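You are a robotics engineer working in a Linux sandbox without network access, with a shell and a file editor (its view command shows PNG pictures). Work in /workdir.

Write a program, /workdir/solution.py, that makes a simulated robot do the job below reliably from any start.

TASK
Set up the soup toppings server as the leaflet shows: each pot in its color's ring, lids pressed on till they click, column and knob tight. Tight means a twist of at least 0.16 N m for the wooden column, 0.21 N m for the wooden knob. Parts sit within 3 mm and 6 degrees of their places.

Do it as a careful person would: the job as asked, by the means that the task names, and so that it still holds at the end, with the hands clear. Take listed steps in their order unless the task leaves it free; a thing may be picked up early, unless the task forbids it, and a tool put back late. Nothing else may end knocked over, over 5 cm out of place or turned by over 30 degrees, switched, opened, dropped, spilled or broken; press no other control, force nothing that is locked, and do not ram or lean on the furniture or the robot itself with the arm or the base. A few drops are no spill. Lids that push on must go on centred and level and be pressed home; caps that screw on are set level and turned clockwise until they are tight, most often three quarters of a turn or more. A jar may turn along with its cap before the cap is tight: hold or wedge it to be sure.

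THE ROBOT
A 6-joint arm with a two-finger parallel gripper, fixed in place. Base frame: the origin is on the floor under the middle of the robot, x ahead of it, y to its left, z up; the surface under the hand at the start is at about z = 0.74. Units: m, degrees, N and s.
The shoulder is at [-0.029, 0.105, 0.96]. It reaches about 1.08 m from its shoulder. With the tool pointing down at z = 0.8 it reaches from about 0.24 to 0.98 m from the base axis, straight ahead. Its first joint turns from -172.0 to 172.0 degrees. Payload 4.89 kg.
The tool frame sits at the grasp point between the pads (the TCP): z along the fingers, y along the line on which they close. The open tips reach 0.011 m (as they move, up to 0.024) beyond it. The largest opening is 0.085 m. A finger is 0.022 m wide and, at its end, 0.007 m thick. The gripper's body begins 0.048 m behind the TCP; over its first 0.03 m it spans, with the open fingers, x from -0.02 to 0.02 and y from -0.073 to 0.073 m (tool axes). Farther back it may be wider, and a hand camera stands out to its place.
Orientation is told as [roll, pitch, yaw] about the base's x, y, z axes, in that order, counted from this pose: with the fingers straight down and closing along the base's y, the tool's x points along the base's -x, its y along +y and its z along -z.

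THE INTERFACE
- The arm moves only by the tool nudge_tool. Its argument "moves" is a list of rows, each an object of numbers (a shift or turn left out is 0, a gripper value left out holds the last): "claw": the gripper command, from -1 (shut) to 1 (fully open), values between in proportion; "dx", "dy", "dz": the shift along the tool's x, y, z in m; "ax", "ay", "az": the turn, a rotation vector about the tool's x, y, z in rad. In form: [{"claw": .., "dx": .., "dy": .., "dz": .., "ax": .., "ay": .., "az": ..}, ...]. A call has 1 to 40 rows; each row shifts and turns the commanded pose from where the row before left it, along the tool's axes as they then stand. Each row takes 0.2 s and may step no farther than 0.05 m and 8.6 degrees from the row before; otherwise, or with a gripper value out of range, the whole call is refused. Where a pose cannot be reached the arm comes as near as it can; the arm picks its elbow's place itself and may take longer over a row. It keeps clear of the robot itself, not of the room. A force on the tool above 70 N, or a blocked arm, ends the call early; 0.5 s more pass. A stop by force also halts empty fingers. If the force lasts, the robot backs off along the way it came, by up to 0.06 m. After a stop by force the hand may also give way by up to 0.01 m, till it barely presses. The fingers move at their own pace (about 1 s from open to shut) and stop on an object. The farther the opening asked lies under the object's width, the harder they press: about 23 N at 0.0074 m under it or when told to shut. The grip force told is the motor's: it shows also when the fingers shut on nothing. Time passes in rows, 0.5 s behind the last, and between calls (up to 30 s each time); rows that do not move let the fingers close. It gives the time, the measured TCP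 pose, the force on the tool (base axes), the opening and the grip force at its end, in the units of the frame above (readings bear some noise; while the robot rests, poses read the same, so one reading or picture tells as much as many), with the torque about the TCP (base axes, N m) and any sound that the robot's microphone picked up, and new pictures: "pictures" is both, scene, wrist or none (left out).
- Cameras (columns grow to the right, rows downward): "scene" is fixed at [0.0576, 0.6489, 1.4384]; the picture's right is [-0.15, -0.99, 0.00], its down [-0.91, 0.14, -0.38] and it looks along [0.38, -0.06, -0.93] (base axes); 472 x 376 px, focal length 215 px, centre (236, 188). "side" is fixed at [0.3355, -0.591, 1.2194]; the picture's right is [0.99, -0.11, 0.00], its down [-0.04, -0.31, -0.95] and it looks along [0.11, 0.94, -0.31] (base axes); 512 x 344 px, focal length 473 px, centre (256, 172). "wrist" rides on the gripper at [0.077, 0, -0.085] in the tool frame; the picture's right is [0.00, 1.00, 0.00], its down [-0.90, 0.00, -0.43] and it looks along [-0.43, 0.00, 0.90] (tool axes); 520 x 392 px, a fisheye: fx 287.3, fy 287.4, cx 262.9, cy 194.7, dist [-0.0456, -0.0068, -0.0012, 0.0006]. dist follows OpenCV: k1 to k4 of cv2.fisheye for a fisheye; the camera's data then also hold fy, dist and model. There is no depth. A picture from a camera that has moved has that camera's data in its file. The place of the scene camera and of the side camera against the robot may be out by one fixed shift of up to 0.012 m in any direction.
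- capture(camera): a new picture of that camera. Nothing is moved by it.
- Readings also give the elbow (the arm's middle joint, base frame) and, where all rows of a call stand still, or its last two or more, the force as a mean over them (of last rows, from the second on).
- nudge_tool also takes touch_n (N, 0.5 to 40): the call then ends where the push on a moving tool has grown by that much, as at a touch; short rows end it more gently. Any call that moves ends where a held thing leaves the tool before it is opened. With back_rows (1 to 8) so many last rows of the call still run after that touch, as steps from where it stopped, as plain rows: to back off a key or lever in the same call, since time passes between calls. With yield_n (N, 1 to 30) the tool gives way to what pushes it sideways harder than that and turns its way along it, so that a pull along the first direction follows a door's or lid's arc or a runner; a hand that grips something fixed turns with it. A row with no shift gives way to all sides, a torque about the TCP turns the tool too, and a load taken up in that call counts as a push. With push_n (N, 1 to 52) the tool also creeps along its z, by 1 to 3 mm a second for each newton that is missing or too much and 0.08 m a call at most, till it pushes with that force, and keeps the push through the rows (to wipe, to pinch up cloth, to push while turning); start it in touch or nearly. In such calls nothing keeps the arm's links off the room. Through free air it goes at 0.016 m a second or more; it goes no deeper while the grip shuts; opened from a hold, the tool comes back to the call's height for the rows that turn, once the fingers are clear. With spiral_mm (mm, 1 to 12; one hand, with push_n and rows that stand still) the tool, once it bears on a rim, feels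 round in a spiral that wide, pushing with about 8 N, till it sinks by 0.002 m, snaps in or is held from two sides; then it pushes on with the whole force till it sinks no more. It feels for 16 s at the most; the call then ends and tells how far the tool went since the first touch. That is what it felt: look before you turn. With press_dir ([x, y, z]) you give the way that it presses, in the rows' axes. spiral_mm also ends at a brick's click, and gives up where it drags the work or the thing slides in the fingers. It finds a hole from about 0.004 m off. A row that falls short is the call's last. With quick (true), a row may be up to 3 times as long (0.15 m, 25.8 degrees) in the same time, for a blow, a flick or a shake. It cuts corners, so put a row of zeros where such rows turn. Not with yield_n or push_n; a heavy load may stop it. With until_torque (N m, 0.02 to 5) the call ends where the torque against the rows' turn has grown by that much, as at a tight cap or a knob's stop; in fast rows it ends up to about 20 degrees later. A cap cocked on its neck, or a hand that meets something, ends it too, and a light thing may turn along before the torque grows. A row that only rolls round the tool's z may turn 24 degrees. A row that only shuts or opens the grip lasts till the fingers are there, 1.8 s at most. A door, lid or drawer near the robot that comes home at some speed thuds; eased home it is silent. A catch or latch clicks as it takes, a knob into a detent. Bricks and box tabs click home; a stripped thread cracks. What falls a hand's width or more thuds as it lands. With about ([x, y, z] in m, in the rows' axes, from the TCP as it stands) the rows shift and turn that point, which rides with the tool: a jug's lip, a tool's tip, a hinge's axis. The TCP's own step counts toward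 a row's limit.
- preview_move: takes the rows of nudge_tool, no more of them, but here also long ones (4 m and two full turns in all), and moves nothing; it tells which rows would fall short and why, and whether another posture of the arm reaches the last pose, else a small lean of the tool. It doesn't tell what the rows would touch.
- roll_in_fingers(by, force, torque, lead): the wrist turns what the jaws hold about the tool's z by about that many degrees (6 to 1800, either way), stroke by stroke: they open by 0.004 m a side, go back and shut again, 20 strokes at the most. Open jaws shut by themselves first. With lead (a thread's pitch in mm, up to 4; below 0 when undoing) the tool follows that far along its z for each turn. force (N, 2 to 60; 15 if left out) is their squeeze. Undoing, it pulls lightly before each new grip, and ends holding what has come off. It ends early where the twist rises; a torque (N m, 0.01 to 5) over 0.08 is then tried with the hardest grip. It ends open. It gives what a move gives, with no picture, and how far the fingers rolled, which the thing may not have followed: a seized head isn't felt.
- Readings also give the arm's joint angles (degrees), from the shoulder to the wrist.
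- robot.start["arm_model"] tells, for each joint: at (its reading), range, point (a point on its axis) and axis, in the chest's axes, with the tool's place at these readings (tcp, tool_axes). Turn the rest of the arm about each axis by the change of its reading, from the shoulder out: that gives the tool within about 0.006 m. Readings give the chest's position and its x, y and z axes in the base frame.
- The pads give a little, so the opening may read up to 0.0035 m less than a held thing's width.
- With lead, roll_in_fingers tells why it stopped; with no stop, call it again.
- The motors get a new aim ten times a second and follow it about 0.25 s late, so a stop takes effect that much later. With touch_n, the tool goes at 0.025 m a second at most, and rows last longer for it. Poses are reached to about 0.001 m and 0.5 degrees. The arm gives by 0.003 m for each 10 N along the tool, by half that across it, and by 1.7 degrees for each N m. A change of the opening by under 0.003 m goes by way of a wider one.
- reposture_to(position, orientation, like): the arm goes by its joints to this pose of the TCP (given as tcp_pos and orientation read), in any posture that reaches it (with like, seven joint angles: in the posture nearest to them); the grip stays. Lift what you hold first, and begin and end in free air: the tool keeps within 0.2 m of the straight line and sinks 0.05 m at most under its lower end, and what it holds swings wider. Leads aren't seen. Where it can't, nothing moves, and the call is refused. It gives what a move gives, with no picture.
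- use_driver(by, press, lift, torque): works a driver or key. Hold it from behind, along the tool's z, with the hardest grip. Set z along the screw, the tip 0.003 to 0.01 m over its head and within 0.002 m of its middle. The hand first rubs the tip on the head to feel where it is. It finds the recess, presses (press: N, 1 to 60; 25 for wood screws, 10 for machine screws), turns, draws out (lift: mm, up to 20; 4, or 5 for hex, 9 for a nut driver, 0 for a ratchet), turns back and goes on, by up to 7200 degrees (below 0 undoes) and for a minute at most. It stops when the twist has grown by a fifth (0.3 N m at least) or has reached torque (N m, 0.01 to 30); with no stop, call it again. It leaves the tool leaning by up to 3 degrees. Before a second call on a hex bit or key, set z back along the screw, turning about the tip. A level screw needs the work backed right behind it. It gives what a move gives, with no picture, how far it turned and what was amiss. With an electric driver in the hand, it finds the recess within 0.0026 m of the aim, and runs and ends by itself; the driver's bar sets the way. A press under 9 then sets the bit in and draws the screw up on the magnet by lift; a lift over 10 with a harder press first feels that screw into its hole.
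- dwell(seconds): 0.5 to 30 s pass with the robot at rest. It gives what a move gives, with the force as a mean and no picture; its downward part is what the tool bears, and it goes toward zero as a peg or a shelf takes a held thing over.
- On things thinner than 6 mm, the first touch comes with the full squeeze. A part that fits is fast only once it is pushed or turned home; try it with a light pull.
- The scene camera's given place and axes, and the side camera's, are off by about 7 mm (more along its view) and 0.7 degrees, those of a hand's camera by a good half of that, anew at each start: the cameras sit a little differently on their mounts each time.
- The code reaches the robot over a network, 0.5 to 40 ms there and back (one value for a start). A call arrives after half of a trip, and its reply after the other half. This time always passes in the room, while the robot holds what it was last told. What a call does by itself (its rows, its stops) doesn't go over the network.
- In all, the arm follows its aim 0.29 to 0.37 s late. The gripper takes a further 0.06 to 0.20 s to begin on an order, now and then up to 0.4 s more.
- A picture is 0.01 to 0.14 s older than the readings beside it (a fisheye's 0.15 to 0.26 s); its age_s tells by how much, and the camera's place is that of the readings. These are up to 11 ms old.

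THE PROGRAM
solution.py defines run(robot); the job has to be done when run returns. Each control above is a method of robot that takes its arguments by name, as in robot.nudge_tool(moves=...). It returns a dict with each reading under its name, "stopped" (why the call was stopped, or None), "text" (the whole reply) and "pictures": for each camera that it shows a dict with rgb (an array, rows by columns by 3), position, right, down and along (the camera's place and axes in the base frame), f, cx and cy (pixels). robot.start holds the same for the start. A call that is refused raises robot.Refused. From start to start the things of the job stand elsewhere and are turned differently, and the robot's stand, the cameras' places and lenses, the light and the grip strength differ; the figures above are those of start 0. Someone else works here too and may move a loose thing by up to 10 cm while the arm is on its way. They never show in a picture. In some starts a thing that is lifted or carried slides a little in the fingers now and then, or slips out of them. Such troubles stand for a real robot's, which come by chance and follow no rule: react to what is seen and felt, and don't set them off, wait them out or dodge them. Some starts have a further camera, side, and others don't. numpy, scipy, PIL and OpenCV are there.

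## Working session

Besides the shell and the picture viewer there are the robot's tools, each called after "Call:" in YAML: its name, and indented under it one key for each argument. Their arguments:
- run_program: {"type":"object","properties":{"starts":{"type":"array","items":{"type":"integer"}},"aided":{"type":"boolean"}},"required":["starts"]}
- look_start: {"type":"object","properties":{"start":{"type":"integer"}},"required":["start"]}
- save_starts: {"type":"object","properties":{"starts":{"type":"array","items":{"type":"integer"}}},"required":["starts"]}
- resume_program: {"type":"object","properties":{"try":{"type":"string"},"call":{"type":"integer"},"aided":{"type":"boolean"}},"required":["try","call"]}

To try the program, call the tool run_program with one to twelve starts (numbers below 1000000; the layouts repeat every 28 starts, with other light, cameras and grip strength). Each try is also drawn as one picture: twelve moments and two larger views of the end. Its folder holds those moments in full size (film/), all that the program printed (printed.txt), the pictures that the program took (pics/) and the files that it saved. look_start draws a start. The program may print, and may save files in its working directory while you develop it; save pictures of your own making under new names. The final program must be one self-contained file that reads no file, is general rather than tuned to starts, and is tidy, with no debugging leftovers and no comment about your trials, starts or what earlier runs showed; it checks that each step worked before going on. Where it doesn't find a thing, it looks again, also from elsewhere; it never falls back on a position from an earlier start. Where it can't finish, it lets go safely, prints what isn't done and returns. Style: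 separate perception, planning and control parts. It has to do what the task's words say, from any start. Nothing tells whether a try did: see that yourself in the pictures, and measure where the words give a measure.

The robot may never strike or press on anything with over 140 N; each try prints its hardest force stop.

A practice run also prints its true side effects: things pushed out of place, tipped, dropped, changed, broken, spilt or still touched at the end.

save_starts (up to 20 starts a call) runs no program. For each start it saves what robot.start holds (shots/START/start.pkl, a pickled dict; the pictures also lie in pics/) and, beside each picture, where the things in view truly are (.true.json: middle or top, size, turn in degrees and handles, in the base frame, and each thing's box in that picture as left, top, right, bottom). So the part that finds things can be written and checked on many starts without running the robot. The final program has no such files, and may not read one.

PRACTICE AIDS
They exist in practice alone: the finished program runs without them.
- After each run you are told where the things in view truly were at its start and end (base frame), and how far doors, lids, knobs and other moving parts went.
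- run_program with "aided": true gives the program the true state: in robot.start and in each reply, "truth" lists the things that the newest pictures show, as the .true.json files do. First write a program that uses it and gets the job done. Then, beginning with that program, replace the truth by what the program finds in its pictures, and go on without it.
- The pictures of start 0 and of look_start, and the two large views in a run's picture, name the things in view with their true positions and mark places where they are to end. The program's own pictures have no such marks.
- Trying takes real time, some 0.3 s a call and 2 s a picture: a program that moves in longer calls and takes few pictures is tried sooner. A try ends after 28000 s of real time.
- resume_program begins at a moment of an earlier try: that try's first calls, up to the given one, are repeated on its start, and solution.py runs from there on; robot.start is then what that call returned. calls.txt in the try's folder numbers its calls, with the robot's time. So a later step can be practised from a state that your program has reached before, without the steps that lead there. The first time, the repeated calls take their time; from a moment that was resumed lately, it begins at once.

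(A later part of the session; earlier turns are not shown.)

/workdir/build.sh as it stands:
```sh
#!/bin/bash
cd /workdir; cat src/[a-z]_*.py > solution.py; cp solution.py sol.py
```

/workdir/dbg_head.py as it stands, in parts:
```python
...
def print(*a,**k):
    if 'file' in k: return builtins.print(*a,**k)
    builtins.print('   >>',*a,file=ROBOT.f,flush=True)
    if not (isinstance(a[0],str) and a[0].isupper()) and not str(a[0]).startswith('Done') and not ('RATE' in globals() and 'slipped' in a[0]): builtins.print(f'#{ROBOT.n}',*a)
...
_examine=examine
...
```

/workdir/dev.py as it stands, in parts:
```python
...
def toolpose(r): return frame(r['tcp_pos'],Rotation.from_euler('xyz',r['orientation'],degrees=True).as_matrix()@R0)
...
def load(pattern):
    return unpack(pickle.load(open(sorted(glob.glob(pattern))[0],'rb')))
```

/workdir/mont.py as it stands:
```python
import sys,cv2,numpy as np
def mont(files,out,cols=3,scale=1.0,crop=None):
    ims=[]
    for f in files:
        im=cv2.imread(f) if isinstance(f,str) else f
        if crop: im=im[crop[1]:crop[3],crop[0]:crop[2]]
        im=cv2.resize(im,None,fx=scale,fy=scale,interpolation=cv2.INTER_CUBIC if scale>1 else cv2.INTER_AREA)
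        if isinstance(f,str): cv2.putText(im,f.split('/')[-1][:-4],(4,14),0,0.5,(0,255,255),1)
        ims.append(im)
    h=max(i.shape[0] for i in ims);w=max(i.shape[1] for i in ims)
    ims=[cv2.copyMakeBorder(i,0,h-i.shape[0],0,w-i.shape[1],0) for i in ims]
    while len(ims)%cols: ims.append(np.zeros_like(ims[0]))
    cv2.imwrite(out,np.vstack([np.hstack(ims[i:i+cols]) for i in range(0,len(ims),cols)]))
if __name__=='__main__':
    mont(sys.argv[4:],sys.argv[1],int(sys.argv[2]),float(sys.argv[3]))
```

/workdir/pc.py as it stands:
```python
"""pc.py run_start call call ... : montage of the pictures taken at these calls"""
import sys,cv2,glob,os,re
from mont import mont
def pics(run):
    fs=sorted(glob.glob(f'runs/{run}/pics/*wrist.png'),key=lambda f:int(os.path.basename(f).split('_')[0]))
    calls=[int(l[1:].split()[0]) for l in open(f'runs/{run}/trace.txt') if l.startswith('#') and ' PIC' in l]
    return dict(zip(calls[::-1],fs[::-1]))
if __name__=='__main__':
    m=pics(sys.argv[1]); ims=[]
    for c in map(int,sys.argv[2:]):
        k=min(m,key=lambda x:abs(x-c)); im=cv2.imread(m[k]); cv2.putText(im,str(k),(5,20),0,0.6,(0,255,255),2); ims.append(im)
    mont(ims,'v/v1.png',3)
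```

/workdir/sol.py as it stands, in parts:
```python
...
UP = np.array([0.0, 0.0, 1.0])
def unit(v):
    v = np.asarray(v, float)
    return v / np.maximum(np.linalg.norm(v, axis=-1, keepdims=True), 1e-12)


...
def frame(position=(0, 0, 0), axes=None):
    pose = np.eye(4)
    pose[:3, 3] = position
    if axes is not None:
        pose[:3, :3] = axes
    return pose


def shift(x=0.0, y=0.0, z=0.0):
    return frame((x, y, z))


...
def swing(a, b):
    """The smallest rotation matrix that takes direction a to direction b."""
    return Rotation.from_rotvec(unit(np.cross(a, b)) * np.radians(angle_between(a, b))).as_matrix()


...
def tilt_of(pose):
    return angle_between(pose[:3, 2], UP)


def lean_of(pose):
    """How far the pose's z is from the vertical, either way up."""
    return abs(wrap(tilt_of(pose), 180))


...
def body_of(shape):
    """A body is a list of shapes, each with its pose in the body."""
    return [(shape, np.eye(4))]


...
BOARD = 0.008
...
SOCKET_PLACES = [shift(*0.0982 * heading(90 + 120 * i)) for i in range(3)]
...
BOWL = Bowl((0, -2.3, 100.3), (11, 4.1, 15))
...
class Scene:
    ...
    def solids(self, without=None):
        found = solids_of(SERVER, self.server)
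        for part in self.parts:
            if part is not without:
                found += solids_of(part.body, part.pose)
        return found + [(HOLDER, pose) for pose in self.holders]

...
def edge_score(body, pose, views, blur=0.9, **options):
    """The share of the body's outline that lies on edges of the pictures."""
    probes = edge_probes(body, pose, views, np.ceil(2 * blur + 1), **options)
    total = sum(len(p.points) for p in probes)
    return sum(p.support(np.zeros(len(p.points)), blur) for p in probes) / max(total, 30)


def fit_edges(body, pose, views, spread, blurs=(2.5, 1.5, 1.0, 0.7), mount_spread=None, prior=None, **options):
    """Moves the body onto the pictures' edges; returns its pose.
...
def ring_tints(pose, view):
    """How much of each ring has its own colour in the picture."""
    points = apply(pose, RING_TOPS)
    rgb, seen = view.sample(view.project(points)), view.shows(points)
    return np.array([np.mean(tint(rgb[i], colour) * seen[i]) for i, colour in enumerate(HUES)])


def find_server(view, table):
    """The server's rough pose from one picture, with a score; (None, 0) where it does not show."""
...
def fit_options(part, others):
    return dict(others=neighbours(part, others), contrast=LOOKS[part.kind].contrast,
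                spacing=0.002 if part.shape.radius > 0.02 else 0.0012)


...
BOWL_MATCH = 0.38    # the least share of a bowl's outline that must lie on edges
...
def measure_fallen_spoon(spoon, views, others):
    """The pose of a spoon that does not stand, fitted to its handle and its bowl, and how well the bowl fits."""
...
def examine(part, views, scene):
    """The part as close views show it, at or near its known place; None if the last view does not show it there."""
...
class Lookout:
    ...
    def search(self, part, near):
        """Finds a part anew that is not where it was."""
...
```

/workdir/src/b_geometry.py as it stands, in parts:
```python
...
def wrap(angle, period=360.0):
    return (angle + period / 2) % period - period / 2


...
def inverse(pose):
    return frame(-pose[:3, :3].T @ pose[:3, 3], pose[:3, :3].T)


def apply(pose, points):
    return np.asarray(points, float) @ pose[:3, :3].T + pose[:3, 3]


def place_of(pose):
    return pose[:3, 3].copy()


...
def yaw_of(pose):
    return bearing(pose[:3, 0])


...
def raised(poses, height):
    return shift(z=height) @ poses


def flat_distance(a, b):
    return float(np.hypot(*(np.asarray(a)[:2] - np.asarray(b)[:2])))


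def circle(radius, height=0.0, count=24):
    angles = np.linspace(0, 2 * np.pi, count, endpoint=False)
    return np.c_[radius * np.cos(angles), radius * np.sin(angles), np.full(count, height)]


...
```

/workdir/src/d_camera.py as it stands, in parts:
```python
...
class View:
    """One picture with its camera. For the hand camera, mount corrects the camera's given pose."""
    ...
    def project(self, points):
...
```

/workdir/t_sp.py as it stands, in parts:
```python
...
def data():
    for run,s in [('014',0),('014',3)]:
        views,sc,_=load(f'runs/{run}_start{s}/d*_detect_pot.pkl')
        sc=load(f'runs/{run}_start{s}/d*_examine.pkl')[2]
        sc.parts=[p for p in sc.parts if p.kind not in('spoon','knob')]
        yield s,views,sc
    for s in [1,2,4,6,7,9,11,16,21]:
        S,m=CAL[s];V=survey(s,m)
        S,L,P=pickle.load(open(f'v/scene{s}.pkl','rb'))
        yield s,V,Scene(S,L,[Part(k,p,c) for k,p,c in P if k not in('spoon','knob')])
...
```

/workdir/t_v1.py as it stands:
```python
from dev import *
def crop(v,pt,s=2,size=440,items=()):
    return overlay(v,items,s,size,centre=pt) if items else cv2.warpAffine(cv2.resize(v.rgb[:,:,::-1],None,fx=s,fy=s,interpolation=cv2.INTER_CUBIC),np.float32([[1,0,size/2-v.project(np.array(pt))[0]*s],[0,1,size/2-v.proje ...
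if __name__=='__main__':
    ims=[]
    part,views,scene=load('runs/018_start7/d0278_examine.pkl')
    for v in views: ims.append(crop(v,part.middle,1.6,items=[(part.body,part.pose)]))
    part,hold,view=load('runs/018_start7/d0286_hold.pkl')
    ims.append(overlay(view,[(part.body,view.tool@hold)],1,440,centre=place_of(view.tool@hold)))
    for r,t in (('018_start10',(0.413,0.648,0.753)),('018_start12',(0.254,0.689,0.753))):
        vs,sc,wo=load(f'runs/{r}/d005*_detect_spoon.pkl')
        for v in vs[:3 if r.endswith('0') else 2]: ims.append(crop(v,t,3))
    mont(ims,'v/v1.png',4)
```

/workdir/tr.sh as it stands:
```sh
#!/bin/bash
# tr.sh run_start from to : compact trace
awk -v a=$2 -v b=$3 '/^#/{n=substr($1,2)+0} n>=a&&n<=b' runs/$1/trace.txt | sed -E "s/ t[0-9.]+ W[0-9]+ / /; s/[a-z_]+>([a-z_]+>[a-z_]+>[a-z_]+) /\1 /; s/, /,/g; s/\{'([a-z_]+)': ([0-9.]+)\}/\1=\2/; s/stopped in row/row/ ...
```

```bash
cd /workdir; cat src/d_camera.py
```

```text
# ======================================================================================
# Perception: cameras and edge fitting
# ======================================================================================

class View:
    """One picture with its camera. For the hand camera, mount corrects the camera's given pose."""

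    def __init__(self, picture, tool=None, opening=None, mount=None):
        self.rgb = np.asarray(picture["rgb"])
        self.image = cv2.GaussianBlur(self.rgb.astype(np.float32), (0, 0), 0.6)
        axes = np.array([picture["right"], picture["down"], picture["along"]], float).T
        self.given = frame(picture["position"], Rotation.from_matrix(axes).as_matrix())
        self.mount = np.eye(4) if mount is None else mount
        self.focal = np.array([picture["f"], picture.get("fy", picture["f"])], float)
        self.centre = np.array([picture["cx"], picture["cy"]], float)
        self.dist = picture["dist"] if picture.get("model") == "fisheye" else None
        self.tool, self.opening = tool, opening

    def free(self):
        """The pixels that show the room, not the gripper or the lens's rim."""
        rows, cols = self.rgb.shape[:2]
        pixels = np.mgrid[:rows:4, :cols:4][::-1].transpose(1, 2, 0) + 1.5
        free = self.in_picture(pixels, 2) & ~self.behind_gripper(self.eye + self.rays(pixels))
        free = cv2.erode(free.astype(np.float32), np.ones((3, 3)))
        return cv2.resize(free, (cols, rows), interpolation=cv2.INTER_NEAREST)

    def masked(self, solids):
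        """This view without the pixels that the solids cover."""
        view = copy.copy(self)
        view.free = self.free.copy()
        for shape, pose in solids:
            pixels = self.project(apply(pose, shape.hull))
            if self.in_picture(pixels).any():
                cv2.fillConvexPoly(view.free, cv2.convexHull(pixels.astype(np.int32)), 0)
        return view

    def from_tool(self):
        """This view with the tool's frame in place of the base frame."""
        view = copy.copy(self)
        view.given, view.tool = inverse(self.tool) @ self.given, np.eye(4)
        return view

    @property
    def pose(self):
        return self.given @ self.mount

    @property
    def eye(self):
        return place_of(self.pose)

    def _bend(self, theta):
        square = theta * theta
        k = self.dist
        return 1 + square * (k[0] + square * (k[1] + square * (k[2] + square * k[3])))

    def project(self, points):
        q = apply(inverse(self.pose), points)
        if self.dist is None:
            scale = 1 / np.maximum(q[..., 2], 1e-3)
        else:
            r = np.maximum(np.hypot(q[..., 0], q[..., 1]), 1e-9)
            theta = np.minimum(np.arctan2(r, q[..., 2]), 1.6)
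            scale = theta * self._bend(theta) / r
        return self.centre + self.focal * q[..., :2] * scale[..., None]

    def rays(self, pixels):
        xy = (np.asarray(pixels, float) - self.centre) / self.focal
        if self.dist is None:
            depth = np.ones(xy.shape[:-1])
        else:
            bent = np.maximum(np.linalg.norm(xy, axis=-1), 1e-9)
            theta = bent
            for _ in range(8):
                theta = bent / self._bend(theta)
            depth = bent / np.tan(theta)
        return unit(np.concatenate([xy, depth[..., None]], axis=-1)) @ self.pose[:3, :3].T

    def on_level(self, pixels, z):
        """Where the pixels' rays meet the level plane at height z."""
        rays = self.rays(pixels)
        return self.eye + rays * ((z - self.eye[2]) / np.minimum(rays[..., 2:], -1e-3))

    def in_picture(self, pixels, margin=4):
        rows, cols = self.rgb.shape[:2]
        inside = ((pixels >= margin) & (pixels <= (cols - 1 - margin, rows - 1 - margin))).all(axis=-1)
        if self.dist is not None:
            inside &= np.linalg.norm(pixels - self.centre, axis=-1) < 0.98 * self.focal[0] - margin
        return inside

    def behind_gripper(self, points):
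        """Which points the gripper hides."""
        hidden = np.zeros(points.shape[:-1], bool)
        if self.tool is None:
            return hidden
        to_tool = inverse(self.tool)
        eye = apply(to_tool, self.eye)
        spans = apply(to_tool, points) - eye
        spans = np.where(np.abs(spans) < 1e-9, 1e-9, spans)
        for low, high in gripper_boxes(self.opening):
            a, b = (low - eye) / spans, (high - eye) / spans
            enter, leave = np.minimum(a, b).max(axis=-1), np.maximum(a, b).min(axis=-1)
            hidden |= (enter < leave) & (enter < 1) & (leave > 0)
        return hidden

    def shows(self, points, margin=4):
        return self.in_picture(self.project(points), margin) & ~self.behind_gripper(points)

    def sample(self, pixels, image=None):
        """The picture's values at any array of pixel positions."""
        image = self.image if image is None else image
        flat = pixels.reshape(-1, 2).astype(np.float32)
        grid = np.zeros((len(flat) // 1024 + 1, 1024, 2), np.float32)
        grid.reshape(-1, 2)[:len(flat)] = flat
        values = cv2.remap(image, grid, None, cv2.INTER_LINEAR, borderMode=cv2.BORDER_REPLICATE)
        return values.reshape((-1,) + image.shape[2:])[:len(flat)].reshape(pixels.shape[:-1] + image.shape[2:])


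def visible_edges(body, pose, view, others=(), spacing=0.002):
    """The edge points of a body (shapes with their poses in it) that the view shows, with tangents."""
    solids = solids_of(body, pose)
    points, tangents, outward = [], [], []
    for shape, where in solids:
        p, t, n = shape.edges(apply(inverse(where), view.eye), spacing)
        points.append(apply(where, p))
        tangents.append(t @ where[:3, :3].T)
        outward.append(n @ where[:3, :3].T)
    points, tangents, outward = map(np.concatenate, (points, tangents, outward))
    keep = view.shows(points)
    lifted = points + 0.0005 * outward
    for shape, where in solids + list(others):
        back = inverse(where)
        keep[keep] = ~shape.hides(apply(back, lifted[keep]), apply(back, view.eye))
    return points[keep], tangents[keep]


class EdgeProbe:
    """The colour edges that cross the normals of a body's projected outline in one view."""

    STEP = 0.5

    def __init__(self, view, points, tangents, reach, contrast):
        self.view, self.points = view, points
        pixels = view.project(points)
        course = unit(view.project(points + 1e-4 * tangents) - pixels)
        normals = course[:, ::-1] * (1, -1)
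        # Pixels that an edge moves along its normal for each metre that its point moves.
        self.gain = np.stack([np.sum((view.project(points + 1e-4 * axis) - pixels) * normals, axis=1)
                              for axis in np.eye(3)], axis=1) / 1e-4
        self.steps = np.arange(-reach, reach + self.STEP / 2, self.STEP)
        wide = np.arange(-reach - 1, reach + 1 + self.STEP / 2, self.STEP)
        line = pixels[:, None] + wide[None, :, None] * normals[:, None]
        left, middle, right = (view.sample(line + side * course[:, None]) for side in (-1.2, 0, 1.2))
        mean = (left + middle + right) / 3
        light = np.sqrt(np.clip(mean[:, 1:-1].mean(axis=2), 30, None) / 120)
        across = np.linalg.norm(mean[:, 2:] - mean[:, :-2], axis=2) / light
        askew = np.linalg.norm(right - left, axis=2)[:, 1:-1] / 2.4 / light
        a, b, c = across[:, :-2], across[:, 1:-1], across[:, 2:]
        peak = (b >= a) & (b > c)
        self.offsets = self.steps + self.STEP * np.where(peak, (a - c) / np.minimum(a - 2 * b + c, -1e-6) / 2, 0)
        clear = np.maximum(b - 1.5 * askew[:, 1:-1], 0)
        self.strength = np.where(peak, clear ** 2 / (clear ** 2 + contrast ** 2), 0)
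        self.strength *= np.sqrt(b / np.maximum(b.max(axis=1, keepdims=True), 1e-6)) * 0.5 + 0.5

    def pull(self, offsets, blur):
        """Toward which offset each point is drawn from its present one, and how firmly."""
        weights = self.strength * np.exp(-0.5 * ((self.offsets - offsets[:, None]) / blur) ** 2)
        total = weights.sum(axis=1)
        return (weights * self.offsets).sum(axis=1) / (total + 1e-9), total / (total + 0.25)

    def support(self, offsets, blur):
        """The mean edge strength for each row of candidate offsets."""
        kernel = np.exp(-0.5 * ((self.offsets[:, None] - self.steps[None, :, None]) / blur) ** 2)
        table = (kernel * self.strength[:, None]).max(axis=2)
        index = np.round((offsets - self.steps[0]) / self.STEP).astype(int)
        inside = (index >= 0) & (index < len(self.steps))
        return (table[np.arange(len(table)), np.clip(index, 0, len(self.steps) - 1)] * inside).sum(axis=-1)


def nudged(pose, change):
    """The pose shifted by change[:3] and turned about its origin by the rotation vector change[3:]."""
    return frame(place_of(pose) + change[:3], Rotation.from_rotvec(change[3:]).as_matrix() @ pose[:3, :3])


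def edge_probes(body, pose, views, reach, others=(), contrast=10.0, spacing=0.002):
    probes = []
    for view in views:
        points, tangents = visible_edges(body, pose, view, others, spacing)
        if len(points) > 3:
            probes.append(EdgeProbe(view, points, tangents, reach, contrast))
    return probes


def edge_score(body, pose, views, blur=0.9, **options):
    """The share of the body's outline that lies on edges of the pictures."""
    probes = edge_probes(body, pose, views, np.ceil(2 * blur + 1), **options)
    total = sum(len(p.points) for p in probes)
    return sum(p.support(np.zeros(len(p.points)), blur) for p in probes) / max(total, 30)


def fit_edges(body, pose, views, spread, blurs=(2.5, 1.5, 1.0, 0.7), mount_spread=None, prior=None, **options):
    """Moves the body onto the pictures' edges; returns its pose.

    spread is how far the pose may be from the prior: x, y, z in metres, then the turns about them
    in degrees. With mount_spread (metres, degrees) the views' camera mount is fitted too.
    """
    sigma = np.r_[spread[:3], np.radians(spread[3:])]
    if mount_spread is not None:
        sigma = np.r_[sigma, [mount_spread[0]] * 3, [np.radians(mount_spread[1])] * 3]
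    stiffness = 1 / np.maximum(sigma, 1e-7) ** 2
    prior = pose if prior is None else prior
    for blur in blurs:
        probes = edge_probes(body, pose, views, np.ceil(2.5 * blur + 1), **options)
        if not probes:
            break
        jacobians = []
        for p in probes:
            columns = [p.gain, np.cross(p.points - place_of(pose), p.gain)]
            if mount_spread is not None:
                axes = p.view.given[:3, :3]
                columns += [-p.gain @ axes, -np.cross(p.points - p.view.eye, p.gain) @ axes]
            jacobians.append(np.hstack(columns))
        away = np.r_[place_of(pose) - place_of(prior), Rotation.from_matrix(pose[:3, :3] @ prior[:3, :3].T).as_rotvec()]
        if mount_spread is not None:
            mount = views[0].mount
            away = np.r_[away, place_of(mount), Rotation.from_matrix(mount[:3, :3]).as_rotvec()]
        change = np.zeros(len(sigma))
        for _ in range(10):
            normal, right = np.diag(stiffness), -stiffness * away
            for p, jacobian in zip(probes, jacobians):
                target, weight = p.pull(jacobian @ change, blur)
                weighted = jacobian.T * weight / (2.0 + blur ** 2)
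                normal, right = normal + weighted @ jacobian, right + weighted @ target
            change = np.linalg.solve(normal, right)
        pose = nudged(pose, change[:6])
        if mount_spread is not None:
            mount = nudged(views[0].mount, change[6:])
            for view in views:
                view.mount = mount
    return pose


def slide_search(body, pose, views, span, step=0.001, axes=np.eye(3)[:2], blur=1.2, **options):
    """The body's pose after the best shift along the given axes, each by up to span."""
    nearest = min(np.linalg.norm(view.eye - place_of(pose)) / view.focal[0] for view in views)
    probes = edge_probes(body, pose, views, np.ceil(1.5 * span / nearest + 2), **options)
    ticks = np.arange(-span, span + step / 2, step)
    shifts = np.array(list(itertools.product(ticks, repeat=len(axes)))) @ axes
    if not probes:
        return pose
    score = sum(p.support(shifts @ p.gain.T, blur) for p in probes)
    return moved(pose, shifts[np.argmax(score)])
```

```bash
cd /workdir; cat > t_s2.py <<'E'
from dev import *
from pc import pics
import re
CASES=[('11',1003),('13',1118),('13',1265),('15',821),('15',934),('16',777),('16',983),('16',1207),('16',1279),('19',679),('7',882),('8',998)]
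def case(s,c,run='021'):
    run=f'{run}_start{s}'
    ex=max(f for f in glob.glob(f'runs/{run}/d*_examine.pkl') if int(f.split('/d')[-1][:4])<c)
    part,views,scene=load(ex)
    l=[l for l in open(f'runs/{run}/trace.txt') if l.startswith(f'#{c} ')][0]
    pos,ori=[np.array(eval(x)) for x in re.findall(r'\[[^\]]*\]',l)[:2]]
    w=float(re.search(r' w([\d.]+)',l).group(1))
    f=pics(run)[c]; j=json.load(open(f[:-4]+'.json')); j=j.get('camera',j)
    j['rgb']=cv2.imread(f)[:,:,::-1].copy()
    tool=toolpose(dict(tcp_pos=pos,orientation=ori))
    v=View(j,tool,w,views[0].mount)
    seat=min((scene.server@p for p in SOCKET_PLACES),key=lambda p:flat_distance(place_of(p),pos))
    return v,inverse(tool)@raised(seat,0.053),scene
if __name__=='__main__':
    ims=[]
    for s,c in CASES:
        v,hold,scene=case(s,c)
        im=cv2.resize(v.rgb[:,:,::-1],None,fx=2,fy=2,interpolation=cv2.INTER_CUBIC)
        im=np.clip(255*(im/255.)**0.7,0,255).astype(np.uint8)
        pts=np.r_[circle(0.0044,0,24),[[0,0,0.1003],[0,0,0.1153],[0,0,.0853],[0,0,.066]]]
        for u in (v.project(apply(v.tool@hold,pts))+.5)*2-.5: cv2.circle(im,(int(u[0]),int(u[1])),1,(255,255,0),-1)
        im=im[180:784,400:660].copy(); cv2.putText(im,f'{s} {c}',(5,20),0,0.6,(0,255,255),2); ims.append(im)
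    mont(ims,'v/v1.png',6)
E
python3 t_s2.py
```

```text
(no output)
```

View /workdir/v/v1.png

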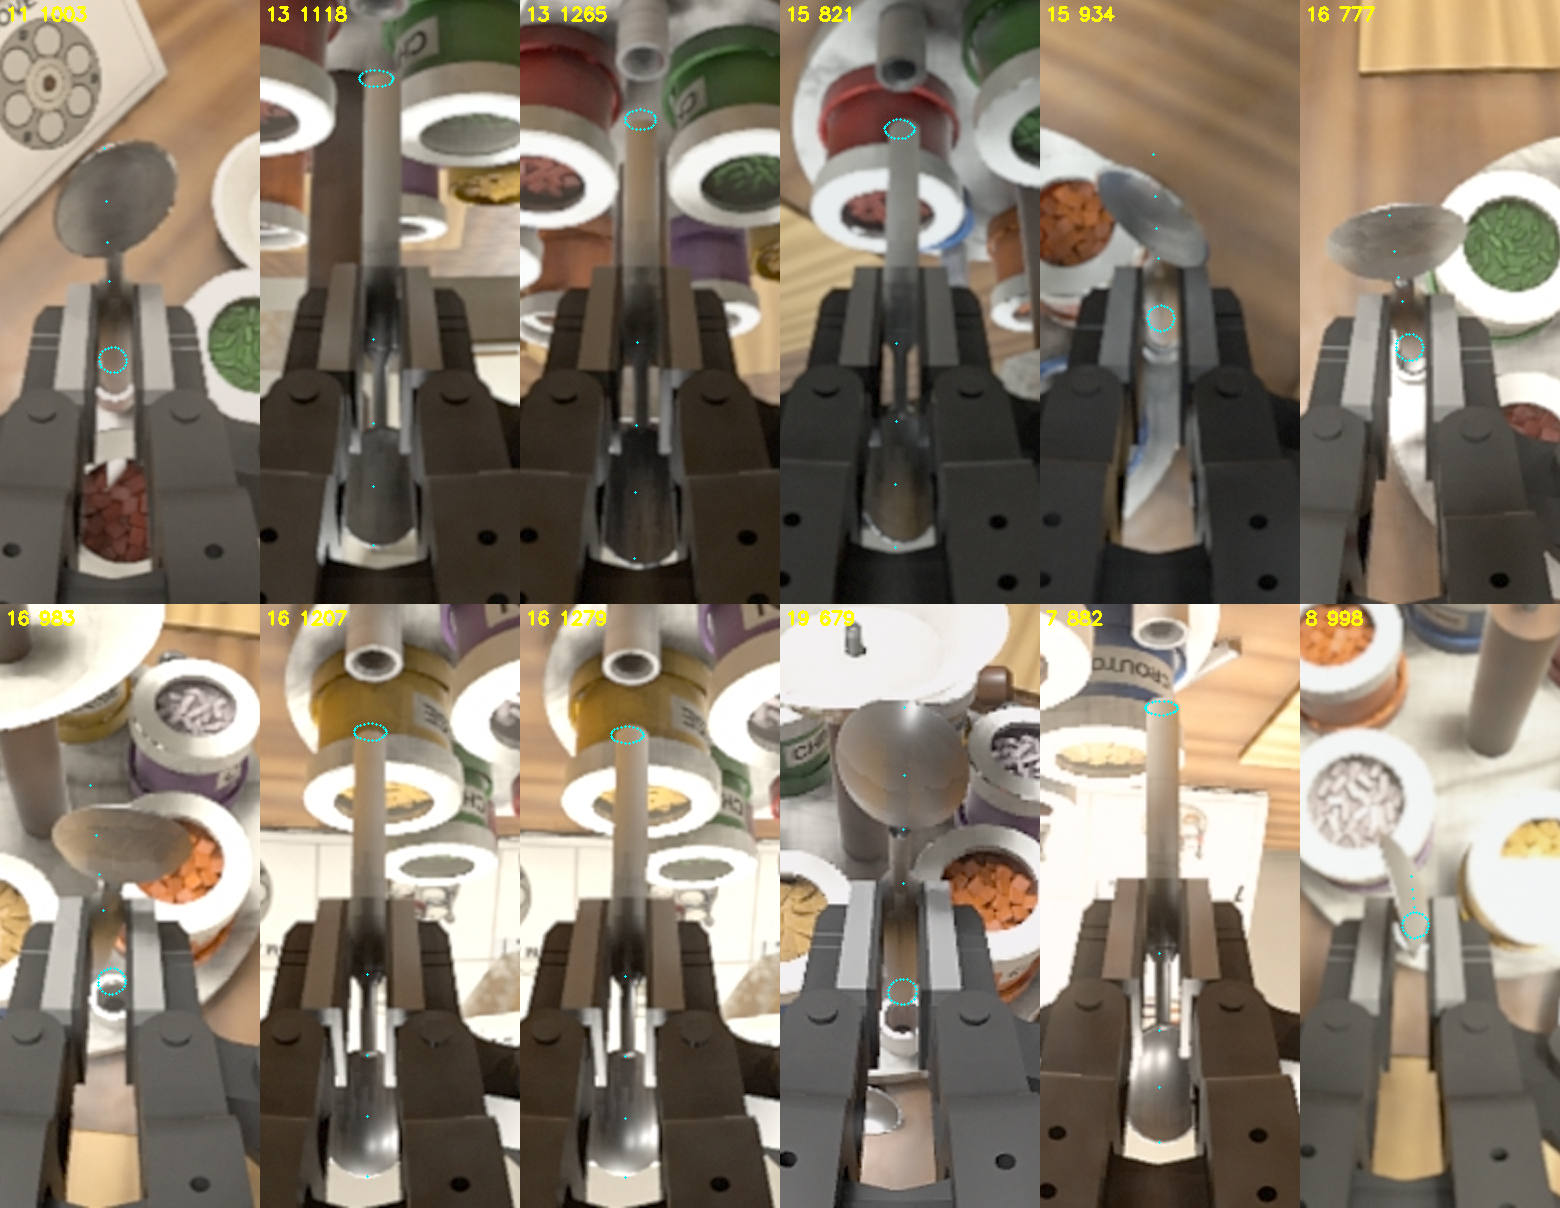

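```bash
cd /workdir; cat t_f2.py; python3 - <<'E'
from dev import *
for f in sorted(glob.glob('runs/021_*/d*_where_spoon.pkl')):
    d=pickle.load(open(f,'rb'))
    tr=d[4]; c=d[3]
    sp=[t for t in tr.values() if 'spoon' in t['name'] and abs(t['centre'][2]-0.82)>0.003 and abs(t['centre'][2]-0.806)>0.003]
    print(f[5:],[{k:v for k,v in t.items() if k not in('box','name')} for t in sp][:1])
E
```

```text
from t_v1 import *
import time,sys,os
for f in sorted(glob.glob('runs/019_start1[02]/d*_where_spoon.pkl'))+['runs/020_start27/d0710_where_spoon.pkl']:
    vs,sc,i,c,tr=load(f)
    if len(vs)>4: continue
    part=sc.parts[i]
    g=[]
    T=[t['centre'] for t in tr.values() if 'spoon' in t['name'] and t['centre'][2]<0.79]
    print(f[5:],T,[f'{np.round(p.middle,3)} t{tilt_of(p.pose):.0f} m{p.match:.2f}' for p in g],flush=True)
    n=int(f.split('/d')[1][:4])
    for e in sorted(glob.glob(f.split('/d')[0]+'/d*_examine.pkl')):
        if n<int(e.split('/d')[1][:4])<n+18:
            p,v,s=load(e); s.parts=[q for q in s.parts if np.abs(q.pose-p.pose).sum()>1e-6]
            r=examine(p,v,s); q=r and r.lying and measure_fallen_spoon(r,v,s.solids()); print('    examine',r and f'{np.round(r.middle,4)} t{tilt_of(r.pose):.1f} m{r.match:.2f}',q and f'{np.round(apply(q[0],0.0575*UP),4)} t{tilt_of(q[0]):.1f} roll {angle_between(q[0][:3,1],UP):.0f} m{q[1]:.2f}')
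021_start11/d0980_where_spoon.pkl [{'centre': [0.619, 0.641, 0.745], 'size': [0.023, 0.009, 0.115], 'yaw': -149.0, 'tilt': 90, 'foot_top_z': [0.736, 0.753]}]
021_start11/d1128_where_spoon.pkl []
021_start11/d1169_where_spoon.pkl []
021_start11/d1217_where_spoon.pkl []
021_start13/d1097_where_spoon.pkl [{'centre': [0.397, 0.602, 0.753], 'size': [0.023, 0.009, 0.115], 'yaw': 8.0, 'tilt': 81, 'foot_top_z': [0.738, 0.769]}]
021_start13/d1233_where_spoon.pkl [{'centre': [0.498, 0.306, 0.781], 'size': [0.023, 0.009, 0.115], 'yaw': 60.0, 'tilt': 49, 'foot_top_z': [0.738, 0.824]}]
021_start15/d0799_where_spoon.pkl []
021_start15/d0869_where_spoon.pkl []
021_start15/d0912_where_spoon.pkl []
021_start16/d0755_where_spoon.pkl []
021_start16/d0943_where_spoon.pkl []
021_start16/d0962_where_spoon.pkl []
021_start16/d1184_where_spoon.pkl [{'centre': [0.387, 0.454, 0.745], 'size': [0.023, 0.009, 0.115], 'yaw': -63.0, 'tilt': 90, 'foot_top_z': [0.738, 0.752]}]
021_start19/d0591_where_spoon.pkl [{'centre': [0.608, 0.252, 0.745], 'size': [0.023, 0.009, 0.115], 'yaw': 98.0, 'tilt': 90, 'foot_top_z': [0.735, 0.755]}]
021_start19/d0611_where_spoon.pkl [{'centre': [0.608, 0.252, 0.745], 'size': [0.023, 0.009, 0.115], 'yaw': 98.0, 'tilt': 90, 'foot_top_z': [0.735, 0.755]}]
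021_start19/d0656_where_spoon.pkl [{'centre': [0.608, 0.252, 0.745], 'size': [0.023, 0.009, 0.115], 'yaw': 98.0, 'tilt': 90, 'foot_top_z': [0.735, 0.755]}]
021_start19/d0714_where_spoon.pkl [{'centre': [0.608, 0.252, 0.745], 'size': [0.023, 0.009, 0.115], 'yaw': 98.0, 'tilt': 90, 'foot_top_z': [0.735, 0.755]}]
021_start7/d0810_where_spoon.pkl []
021_start7/d0828_where_spoon.pkl []
021_start7/d0860_where_spoon.pkl [{'centre': [0.254, 0.546, 0.745], 'size': [0.023, 0.009, 0.115], 'yaw': 130.0, 'tilt': 90, 'foot_top_z': [0.738, 0.751]}]
021_start8/d0871_where_spoon.pkl []
021_start8/d0918_where_spoon.pkl []
021_start8/d0958_where_spoon.pkl []
021_start8/d0971_where_spoon.pkl []
021_start9/d0671_where_spoon.pkl [{'centre': [0.311, 0.654, 0.745], 'size': [0.023, 0.009, 0.115], 'yaw': 159.0, 'tilt': 90, 'foot_top_z': [0.735, 0.755]}]
021_start9/d0691_where_spoon.pkl [{'centre': [0.311, 0.654, 0.745], 'size': [0.023, 0.009, 0.115], 'yaw': 159.0, 'tilt': 90, 'foot_top_z': [0.735, 0.755]}]
021_start9/d0718_where_spoon.pkl [{'centre': [0.311, 0.654, 0.745], 'size': [0.023, 0.009, 0.115], 'yaw': 159.0, 'tilt': 90, 'foot_top_z': [0.735, 0.755]}]
021_start9/d0742_where_spoon.pkl [{'centre': [0.311, 0.654, 0.745], 'size': [0.023, 0.009, 0.115], 'yaw': 159.0, 'tilt': 90, 'foot_top_z': [0.735, 0.755]}]
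021_start9/d0771_where_spoon.pkl [{'centre': [0.311, 0.654, 0.745], 'size': [0.023, 0.009, 0.115], 'yaw': 159.0, 'tilt': 90, 'foot_top_z': [0.735, 0.755]}]
021_start9/d0811_where_spoon.pkl [{'centre': [0.311, 0.654, 0.745], 'size': [0.023, 0.009, 0.115], 'yaw': 159.0, 'tilt': 90, 'foot_top_z': [0.735, 0.755]}]
021_start9/d0831_where_spoon.pkl [{'centre': [0.311, 0.654, 0.745], 'size': [0.023, 0.009, 0.115], 'yaw': 159.0, 'tilt': 90, 'foot_top_z': [0.735, 0.755]}]
```

```bash
cd /workdir; cat > t_s3.py <<'E'
from dev import *
import sol,builtins,os
sol.print=lambda *a,**k:None
for e in sorted(glob.glob('runs/0[12][019]_*/d*_examine.pkl')):
    d=pickle.load(open(e,'rb'))
    if d[0][1]['kind']!='spoon' or lean_of(d[0][1]['pose'])<70: continue
    p,v,s=load(e); s.parts=[q for q in s.parts if np.abs(q.pose-p.pose).sum()>1e-6]
    r=examine(p,v,s)
    if not r: continue
    others=s.solids()
    q,m=measure_fallen_spoon(r,v,others)
    if m<BOWL_MATCH: continue
    body=body_of(r.shape)+body_of(BOWL); o=fit_options(r,others)
    res=[]
    mid=apply(q,0.0575*UP)
    for lev in (0,BOARD):
        ax=unit(q[:3,2]*(1,1,0))
        st=frame((*mid[:2],s.table+lev+0.0044),swing(q[:3,2],ax)@q[:3,:3])@shift(z=-0.0575)
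        f=fit_edges(body,st,v,(0.003,0.003,0.001,0,0,4),(3,2,1.2,0.8),**o)
        res.append(round(edge_score(body,f,v,**o),2))
    print(e[5:-12],np.round(mid,3),f'h{1000*(mid[2]-s.table):.1f} t{tilt_of(r.pose):.0f} -> {tilt_of(q):.0f} free {edge_score(body,q,v,**o):.2f} level',*res,flush=True)
E
./build.sh; time python3 t_s3.py
```

```text
019_start10/d0062 [0.422 0.59  0.749] h8.8 t99 -> 96 free 0.42 level 0.36 0.34
019_start10/d0068 [0.422 0.589 0.749] h8.6 t98 -> 96 free 0.41 level 0.33 0.33
019_start10/d0091 [0.41  0.587 0.758] h17.5 t86 -> 85 free 0.46 level 0.32 0.38
019_start10/d0097 [0.41  0.586 0.755] h15.1 t86 -> 87 free 0.49 level 0.51 0.51
019_start10/d0201 [0.368 0.616 0.749] h9.4 t92 -> 93 free 0.47 level 0.49 0.49
019_start10/d0207 [0.368 0.616 0.75 ] h9.6 t93 -> 93 free 0.48 level 0.49 0.49
019_start10/d0237 [0.368 0.615 0.75 ] h9.5 t93 -> 93 free 0.46 level 0.46 0.46
019_start10/d0243 [0.368 0.615 0.75 ] h9.6 t93 -> 93 free 0.45 level 0.45 0.45
019_start10/d0270 [0.366 0.618 0.75 ] h9.9 t92 -> 93 free 0.49 level 0.47 0.48
019_start10/d0276 [0.366 0.618 0.75 ] h9.6 t93 -> 93 free 0.50 level 0.47 0.48
019_start10/d0311 [0.366 0.62  0.75 ] h9.8 t93 -> 93 free 0.50 level 0.47 0.48
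019_start10/d0317 [0.366 0.62  0.75 ] h9.4 t93 -> 93 free 0.52 level 0.5 0.49
019_start10/d0352 [0.365 0.619 0.75 ] h9.6 t93 -> 93 free 0.50 level 0.48 0.48
019_start10/d0358 [0.365 0.619 0.75 ] h9.7 t93 -> 93 free 0.48 level 0.46 0.46
019_start10/d0391 [0.366 0.618 0.75 ] h9.6 t93 -> 93 free 0.50 level 0.46 0.47
019_start12/d0065 [0.255 0.699 0.75 ] h9.7 t92 -> 93 free 0.42 level 0.43 0.42
019_start12/d0073 [0.255 0.698 0.752] h11.9 t89 -> 89 free 0.48 level 0.47 0.47
019_start12/d0100 [0.26  0.693 0.75 ] h10.0 t90 -> 88 free 0.45 level 0.46 0.46
019_start12/d0108 [0.261 0.693 0.752] h11.8 t91 -> 90 free 0.46 level 0.46 0.46
019_start12/d0135 [0.276 0.694 0.75 ] h10.1 t90 -> 88 free 0.47 level 0.5 0.5
020_start27/d0717 [0.358 0.484 0.745] h4.9 t86 -> 85 free 0.50 level 0.44 0.47
020_start27/d0724 [0.359 0.484 0.745] h5.2 t87 -> 85 free 0.50 level 0.46 0.48
020_start27/d0735 [0.359 0.484 0.745] h5.0 t87 -> 85 free 0.52 level 0.45 0.48
020_start27/d0746 [0.359 0.484 0.746] h5.9 t86 -> 87 free 0.50 level 0.47 0.5
020_start27/d0795 [0.359 0.484 0.745] h5.0 t87 -> 86 free 0.52 level 0.44 0.46
020_start27/d0802 [0.358 0.484 0.745] h5.0 t87 -> 85 free 0.50 level 0.47 0.49
020_start27/d0812 [0.359 0.484 0.745] h5.2 t87 -> 86 free 0.50 level 0.46 0.47
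020_start27/d0823 [0.359 0.483 0.746] h6.2 t88 -> 87 free 0.51 level 0.47 0.5
020_start27/d0872 [0.359 0.484 0.746] h5.3 t87 -> 86 free 0.52 level 0.46 0.5
020_start27/d0901 [0.359 0.484 0.746] h5.3 t87 -> 86 free 0.51 level 0.46 0.49
021_start11/d0986 [0.619 0.641 0.744] h4.6 t89 -> 86 free 0.42 level 0.38 0.39
021_start11/d0992 [0.619 0.641 0.743] h3.1 t89 -> 85 free 0.44 level 0.41 0.41
021_start13/d1103 [0.397 0.601 0.753] h13.1 t78 -> 76 free 0.41 level 0.29 0.29
021_start13/d1109 [0.397 0.601 0.753] h13.0 t77 -> 75 free 0.44 level 0.3 0.31
021_start15/d0805 [0.315 0.584 0.752] h11.7 t91 -> 90 free 0.62 level 0.62 0.62
021_start15/d0811 [0.315 0.584 0.752] h11.9 t91 -> 90 free 0.61 level 0.61 0.61
021_start15/d0876 [0.343 0.505 0.748] h8.5 t99 -> 97 free 0.44 level 0.43 0.4
021_start15/d0883 [0.343 0.505 0.748] h8.5 t96 -> 97 free 0.48 level 0.41 0.4
021_start15/d0918 [0.642 0.219 0.751] h10.9 t90 -> 89 free 0.56 level 0.52 0.53
021_start15/d0924 [0.642 0.219 0.751] h10.8 t89 -> 89 free 0.54 level 0.51 0.51
021_start16/d0761 [0.415 0.547 0.752] h12.6 t91 -> 90 free 0.48 level 0.48 0.48
021_start16/d0767 [0.415 0.547 0.752] h12.7 t91 -> 91 free 0.47 level 0.46 0.47
021_start16/d0950 [0.393 0.47  0.742] h2.3 t94 -> 92 free 0.39 level 0.43 0.37
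021_start16/d0968 [0.392 0.469 0.744] h4.1 t90 -> 89 free 0.39 level 0.39 0.38
021_start16/d0974 [0.39  0.471 0.746] h6.2 t97 -> 97 free 0.39 level 0.35 0.24
021_start16/d1191 [0.387 0.454 0.744] h4.4 t91 -> 90 free 0.44 level 0.45 0.44
021_start16/d1197 [0.387 0.454 0.744] h4.0 t90 -> 90 free 0.50 level 0.5 0.49
021_start19/d0599 [0.608 0.252 0.743] h2.7 t89 -> 87 free 0.56 level 0.54 0.54
021_start19/d0618 [0.608 0.252 0.743] h2.5 t89 -> 87 free 0.54 level 0.53 0.53
021_start19/d0663 [0.507 0.242 0.744] h3.5 t91 -> 90 free 0.48 level 0.48 0.46
021_start19/d0670 [0.506 0.242 0.743] h3.3 t93 -> 90 free 0.49 level 0.49 0.48
021_start19/d0721 [0.443 0.215 0.744] h3.9 t91 -> 89 free 0.62 level 0.61 0.6
021_start19/d0727 [0.443 0.216 0.744] h3.9 t91 -> 89 free 0.59 level 0.58 0.57
021_start7/d0816 [0.388 0.625 0.746] h6.5 t88 -> 90 free 0.42 level 0.42 0.41
021_start7/d0834 [0.387 0.626 0.748] h8.4 t87 -> 92 free 0.39 level 0.43 0.42
021_start7/d0866 [0.254 0.546 0.743] h3.7 t90 -> 90 free 0.62 level 0.62 0.62
021_start7/d0872 [0.254 0.546 0.744] h3.8 t90 -> 90 free 0.62 level 0.62 0.62
021_start8/d0905 [0.182 0.14  0.733] h-7.3 t91 -> 97 free 0.37 level 0.34 0.21
021_start8/d0980 [0.287 0.424 0.749] h9.5 t82 -> 78 free 0.38 level 0.3 0.33
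021_start8/d0988 [0.288 0.426 0.752] h12.0 t83 -> 82 free 0.39 level 0.24 0.32
021_start9/d0678 [0.312 0.654 0.746] h5.4 t88 -> 86 free 0.39 level 0.38 0.37
021_start9/d0698 [0.313 0.654 0.745] h4.3 t88 -> 85 free 0.37 level 0.37 0.36
021_start9/d0819 [0.36  0.462 0.743] h2.3 t92 -> 89 free 0.41 level 0.4 0.39
021_start9/d0838 [0.36  0.462 0.743] h2.4 t91 -> 89 free 0.39 level 0.38 0.37
real	8m25.428s
user	8m21.326s
sys	0m3.395s
```

```bash
cd /workdir; grep -h -A1 "SERVER" runs/021_start1[56]/trace.txt | grep -B1 "spot_server\|high" | grep SERVER; ./tr.sh 021_start15 934 952 150; grep -H "SERVER" runs/0[12]*/trace.txt | sed 's/:.*SERVER//' | tr -d '[]' | awk '{d=sqrt($2*$2+$3*$3)+1.75*sqrt($5*$5); if (d>1.5 || $6<0.36) print}' | head -40
```

```text
   >> SERVER [ 0.9  0.4 -0. ] 1.13 0.33
   >> SERVER [ 0.6 -1.2  0. ] -1.07 0.46
   >> SERVER [ 0.3 -0.9 -0. ] -0.95 0.48
   >> SERVER [ 0.5 -1.3  0. ] -0.96 0.47
#934 hover>look_from>view [0.3925,0.5186,0.8869] [-0.1,48.2,74.1] F[-0.08,-0.38,-0.26] T[0.01,-0.01,0.01] w0.0089 PIC 
 >> SERVER [ 0.9 0.4 -0. ] 1.13 0.33
#935 look_from>travel [0.3919,0.5175,1.0596] [-0.1,48.2,74.1] F[-0.8,0.5,-0.1] T[-0.01,-0.01,0.01] w0.0089 
#936 look_from>travel [0.3947,0.3712,1.0596] [-0.1,-0.1,48.0] F[-0.2,0.2,-0.1] T[0.0,0.01,-0.03] w0.0089 
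#937 spot_server>look_from>view [0.3947,0.3712,1.0596] [-0.1,0.0,48.0] F[0.37,0.03,-0.29] T[0.04,0.02,0.0] w0.0089 PIC 
#938 look_from>travel [0.4729,0.4617,1.0612] [0.4,0.0,48.1] F[-0.1,0.1,-0.8] T[0.0,0.0,-0.03] w0.0089 
#939 spot_server>look_from>view [0.4728,0.4616,1.0613] [0.4,0.0,48.1] F[0.26,0.07,-0.46] T[-0.03,0.03,0.03] w0.0089 PIC 
#940 look_from>travel [0.5364,0.1559,1.0604] [-0.2,-0.1,18.1] F[0.0,-0.1,-1.1] T[-0.04,0.05,-0.01] w0.0089 
#941 spot_server>look_from>view [0.5363,0.1563,1.0605] [-0.2,0.0,18.2] F[-0.01,-0.09,-0.49] T[0.01,0.0,-0.01] w0.0089 PIC 
#942 look_from>travel [0.1636,0.4892,1.0595] [0.1,-0.1,78.2] F[0.7,0.0,0.8] T[-0.01,-0.01,-0.02] w0.0089 
#943 spot_server>look_from>view [0.1636,0.4892,1.0594] [0.1,-0.1,78.2] F[0.04,0.17,-0.52] T[0.02,0.0,-0.03] w0.0089 PIC 
#944 look_from>travel [-0.0964,0.4752,1.0612] [-0.3,0.0,108.1] F[0.1,0.4,0.5] T[0.03,-0.01,-0.03] w0.0089 
#945 spot_server>look_from>view [-0.0962,0.4754,1.0612] [-0.4,0.0,108.1] F[-0.03,-0.03,-0.1] T[-0.01,-0.01,0.02] w0.0089 PIC 
#946 look_from>travel [-0.0186,0.4062,1.0594] [-0.4,0.0,97.7] F[0.6,-0.2,-0.7] T[-0.01,-0.02,-0.01] w0.0089 
#947 spot_server>look_from>view [-0.0188,0.4064,1.0594] [-0.4,-0.1,97.7] F[-0.06,0.03,-0.61] T[0.02,0.01,-0.01] w0.0089 PIC 
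 >> Gave up: the server is not to be seen
#948 look_from>travel [0.3271,0.7345,1.0569] [0.3,48.1,144.0] F[0.0,0.0,-0.6] T[0.0,0.01,0.01] w0.0089 
#949 look_from>travel [0.3306,0.7452,0.8734] [0.4,47.6,144.5] F[0.2,0.4,0.0] T[0.01,0.02,0.0] w0.0089 
#950 hover>look_from>view [0.3306,0.7453,0.8731] [0.4,47.6,144.4] F[-0.01,0.3,-0.13] T[0.0,0.05,0.01] w0.0089 PIC 
#951 aim_at>settle touch_n=5 [0.3328,0.745,0.8514] [-0.4,48.0,143.8] F[-0.2,-1.6,0.2] T[0.01,-0.04,0.02] w0.0089 
#952 aim_at>settle>slide touch_n=5 [0.3317,0.7459,0.8512] [-0.4,48.0,143.9] F[0.5,0.5,-0.2] T[0.0,-0.02,-0.01] w0.0089 
runs/017_start14/trace.txt -5.   1.6  0.  0.22 0.14
runs/017_start18/trace.txt -0.2 -1.2 -0.  -0.58 0.61
runs/017_start18/trace.txt -0.5 -2.1  0.  -0.53 0.62
runs/017_start2/trace.txt 1.8 1.3 0.  -1.35 0.14
runs/017_start20/trace.txt -0.8  1.   0.  0.14 0.58
runs/017_start20/trace.txt -0.7  1.1 -0.  0.33 0.59
runs/017_start22/trace.txt -0.2 -0.3  0.  -1.92 0.12
runs/021_start15/trace.txt  0.9  0.4 -0.  1.13 0.33
runs/021_start16/trace.txt  0.6 -1.2  0.  -1.07 0.46
runs/021_start16/trace.txt  0.3 -0.9 -0.  -0.95 0.48
runs/021_start16/trace.txt  0.5 -1.3  0.  -0.96 0.47
runs/021_start8/trace.txt -1.3 -0.9  0.  0.05 0.39
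```

```bash
cd /workdir; cat > t_s4.py <<'E'
from t_s2 import *
for s,cs in (('15',(937,939)),('16',(780,782,798,800,816,818))):
  for c in cs:
    try: v,h,sc=case(s,c)
    except Exception as e: print(s,c,'no pic'); continue
    p,score=find_server(v,sc.table)
    print(s,c,p is not None and np.round(place_of(p)-place_of(sc.server),3),p is not None and round(wrap(yaw_of(p)-yaw_of(sc.server))),round(score,2),np.round(ring_tints(sc.server,v),2))
E
python3 t_s4.py; python3 pc.py 021_start15 937 939 941
```

```text
15 937 [-0.103 -0.049  0.   ] -47 0.03 [0.38 0.   0.   0.5  0.54 0.01]
15 939 [-0.014 -0.008  0.   ] 12 0.01 [0.3  0.   0.   0.4  0.22 0.  ]
16 780 [-0.087 -0.048  0.   ] -37 0.02 [0.15 0.01 0.   0.03 0.61 0.04]
16 782 [-0.071 -0.058  0.   ] 46 0.02 [0.61 0.01 0.   0.01 0.58 0.03]
16 798 [-0.088 -0.046  0.   ] -38 0.02 [0.16 0.01 0.   0.02 0.61 0.02]
16 800 [-0.071 -0.065  0.   ] 45 0.02 [0.61 0.01 0.   0.02 0.54 0.02]
16 816 [0.002 0.002 0.   ] 2 0.03 [0.18 0.01 0.   0.03 0.63 0.07]
16 818 [-0.072 -0.063  0.   ] 44 0.02 [0.62 0.01 0.   0.02 0.59 0.03]
```

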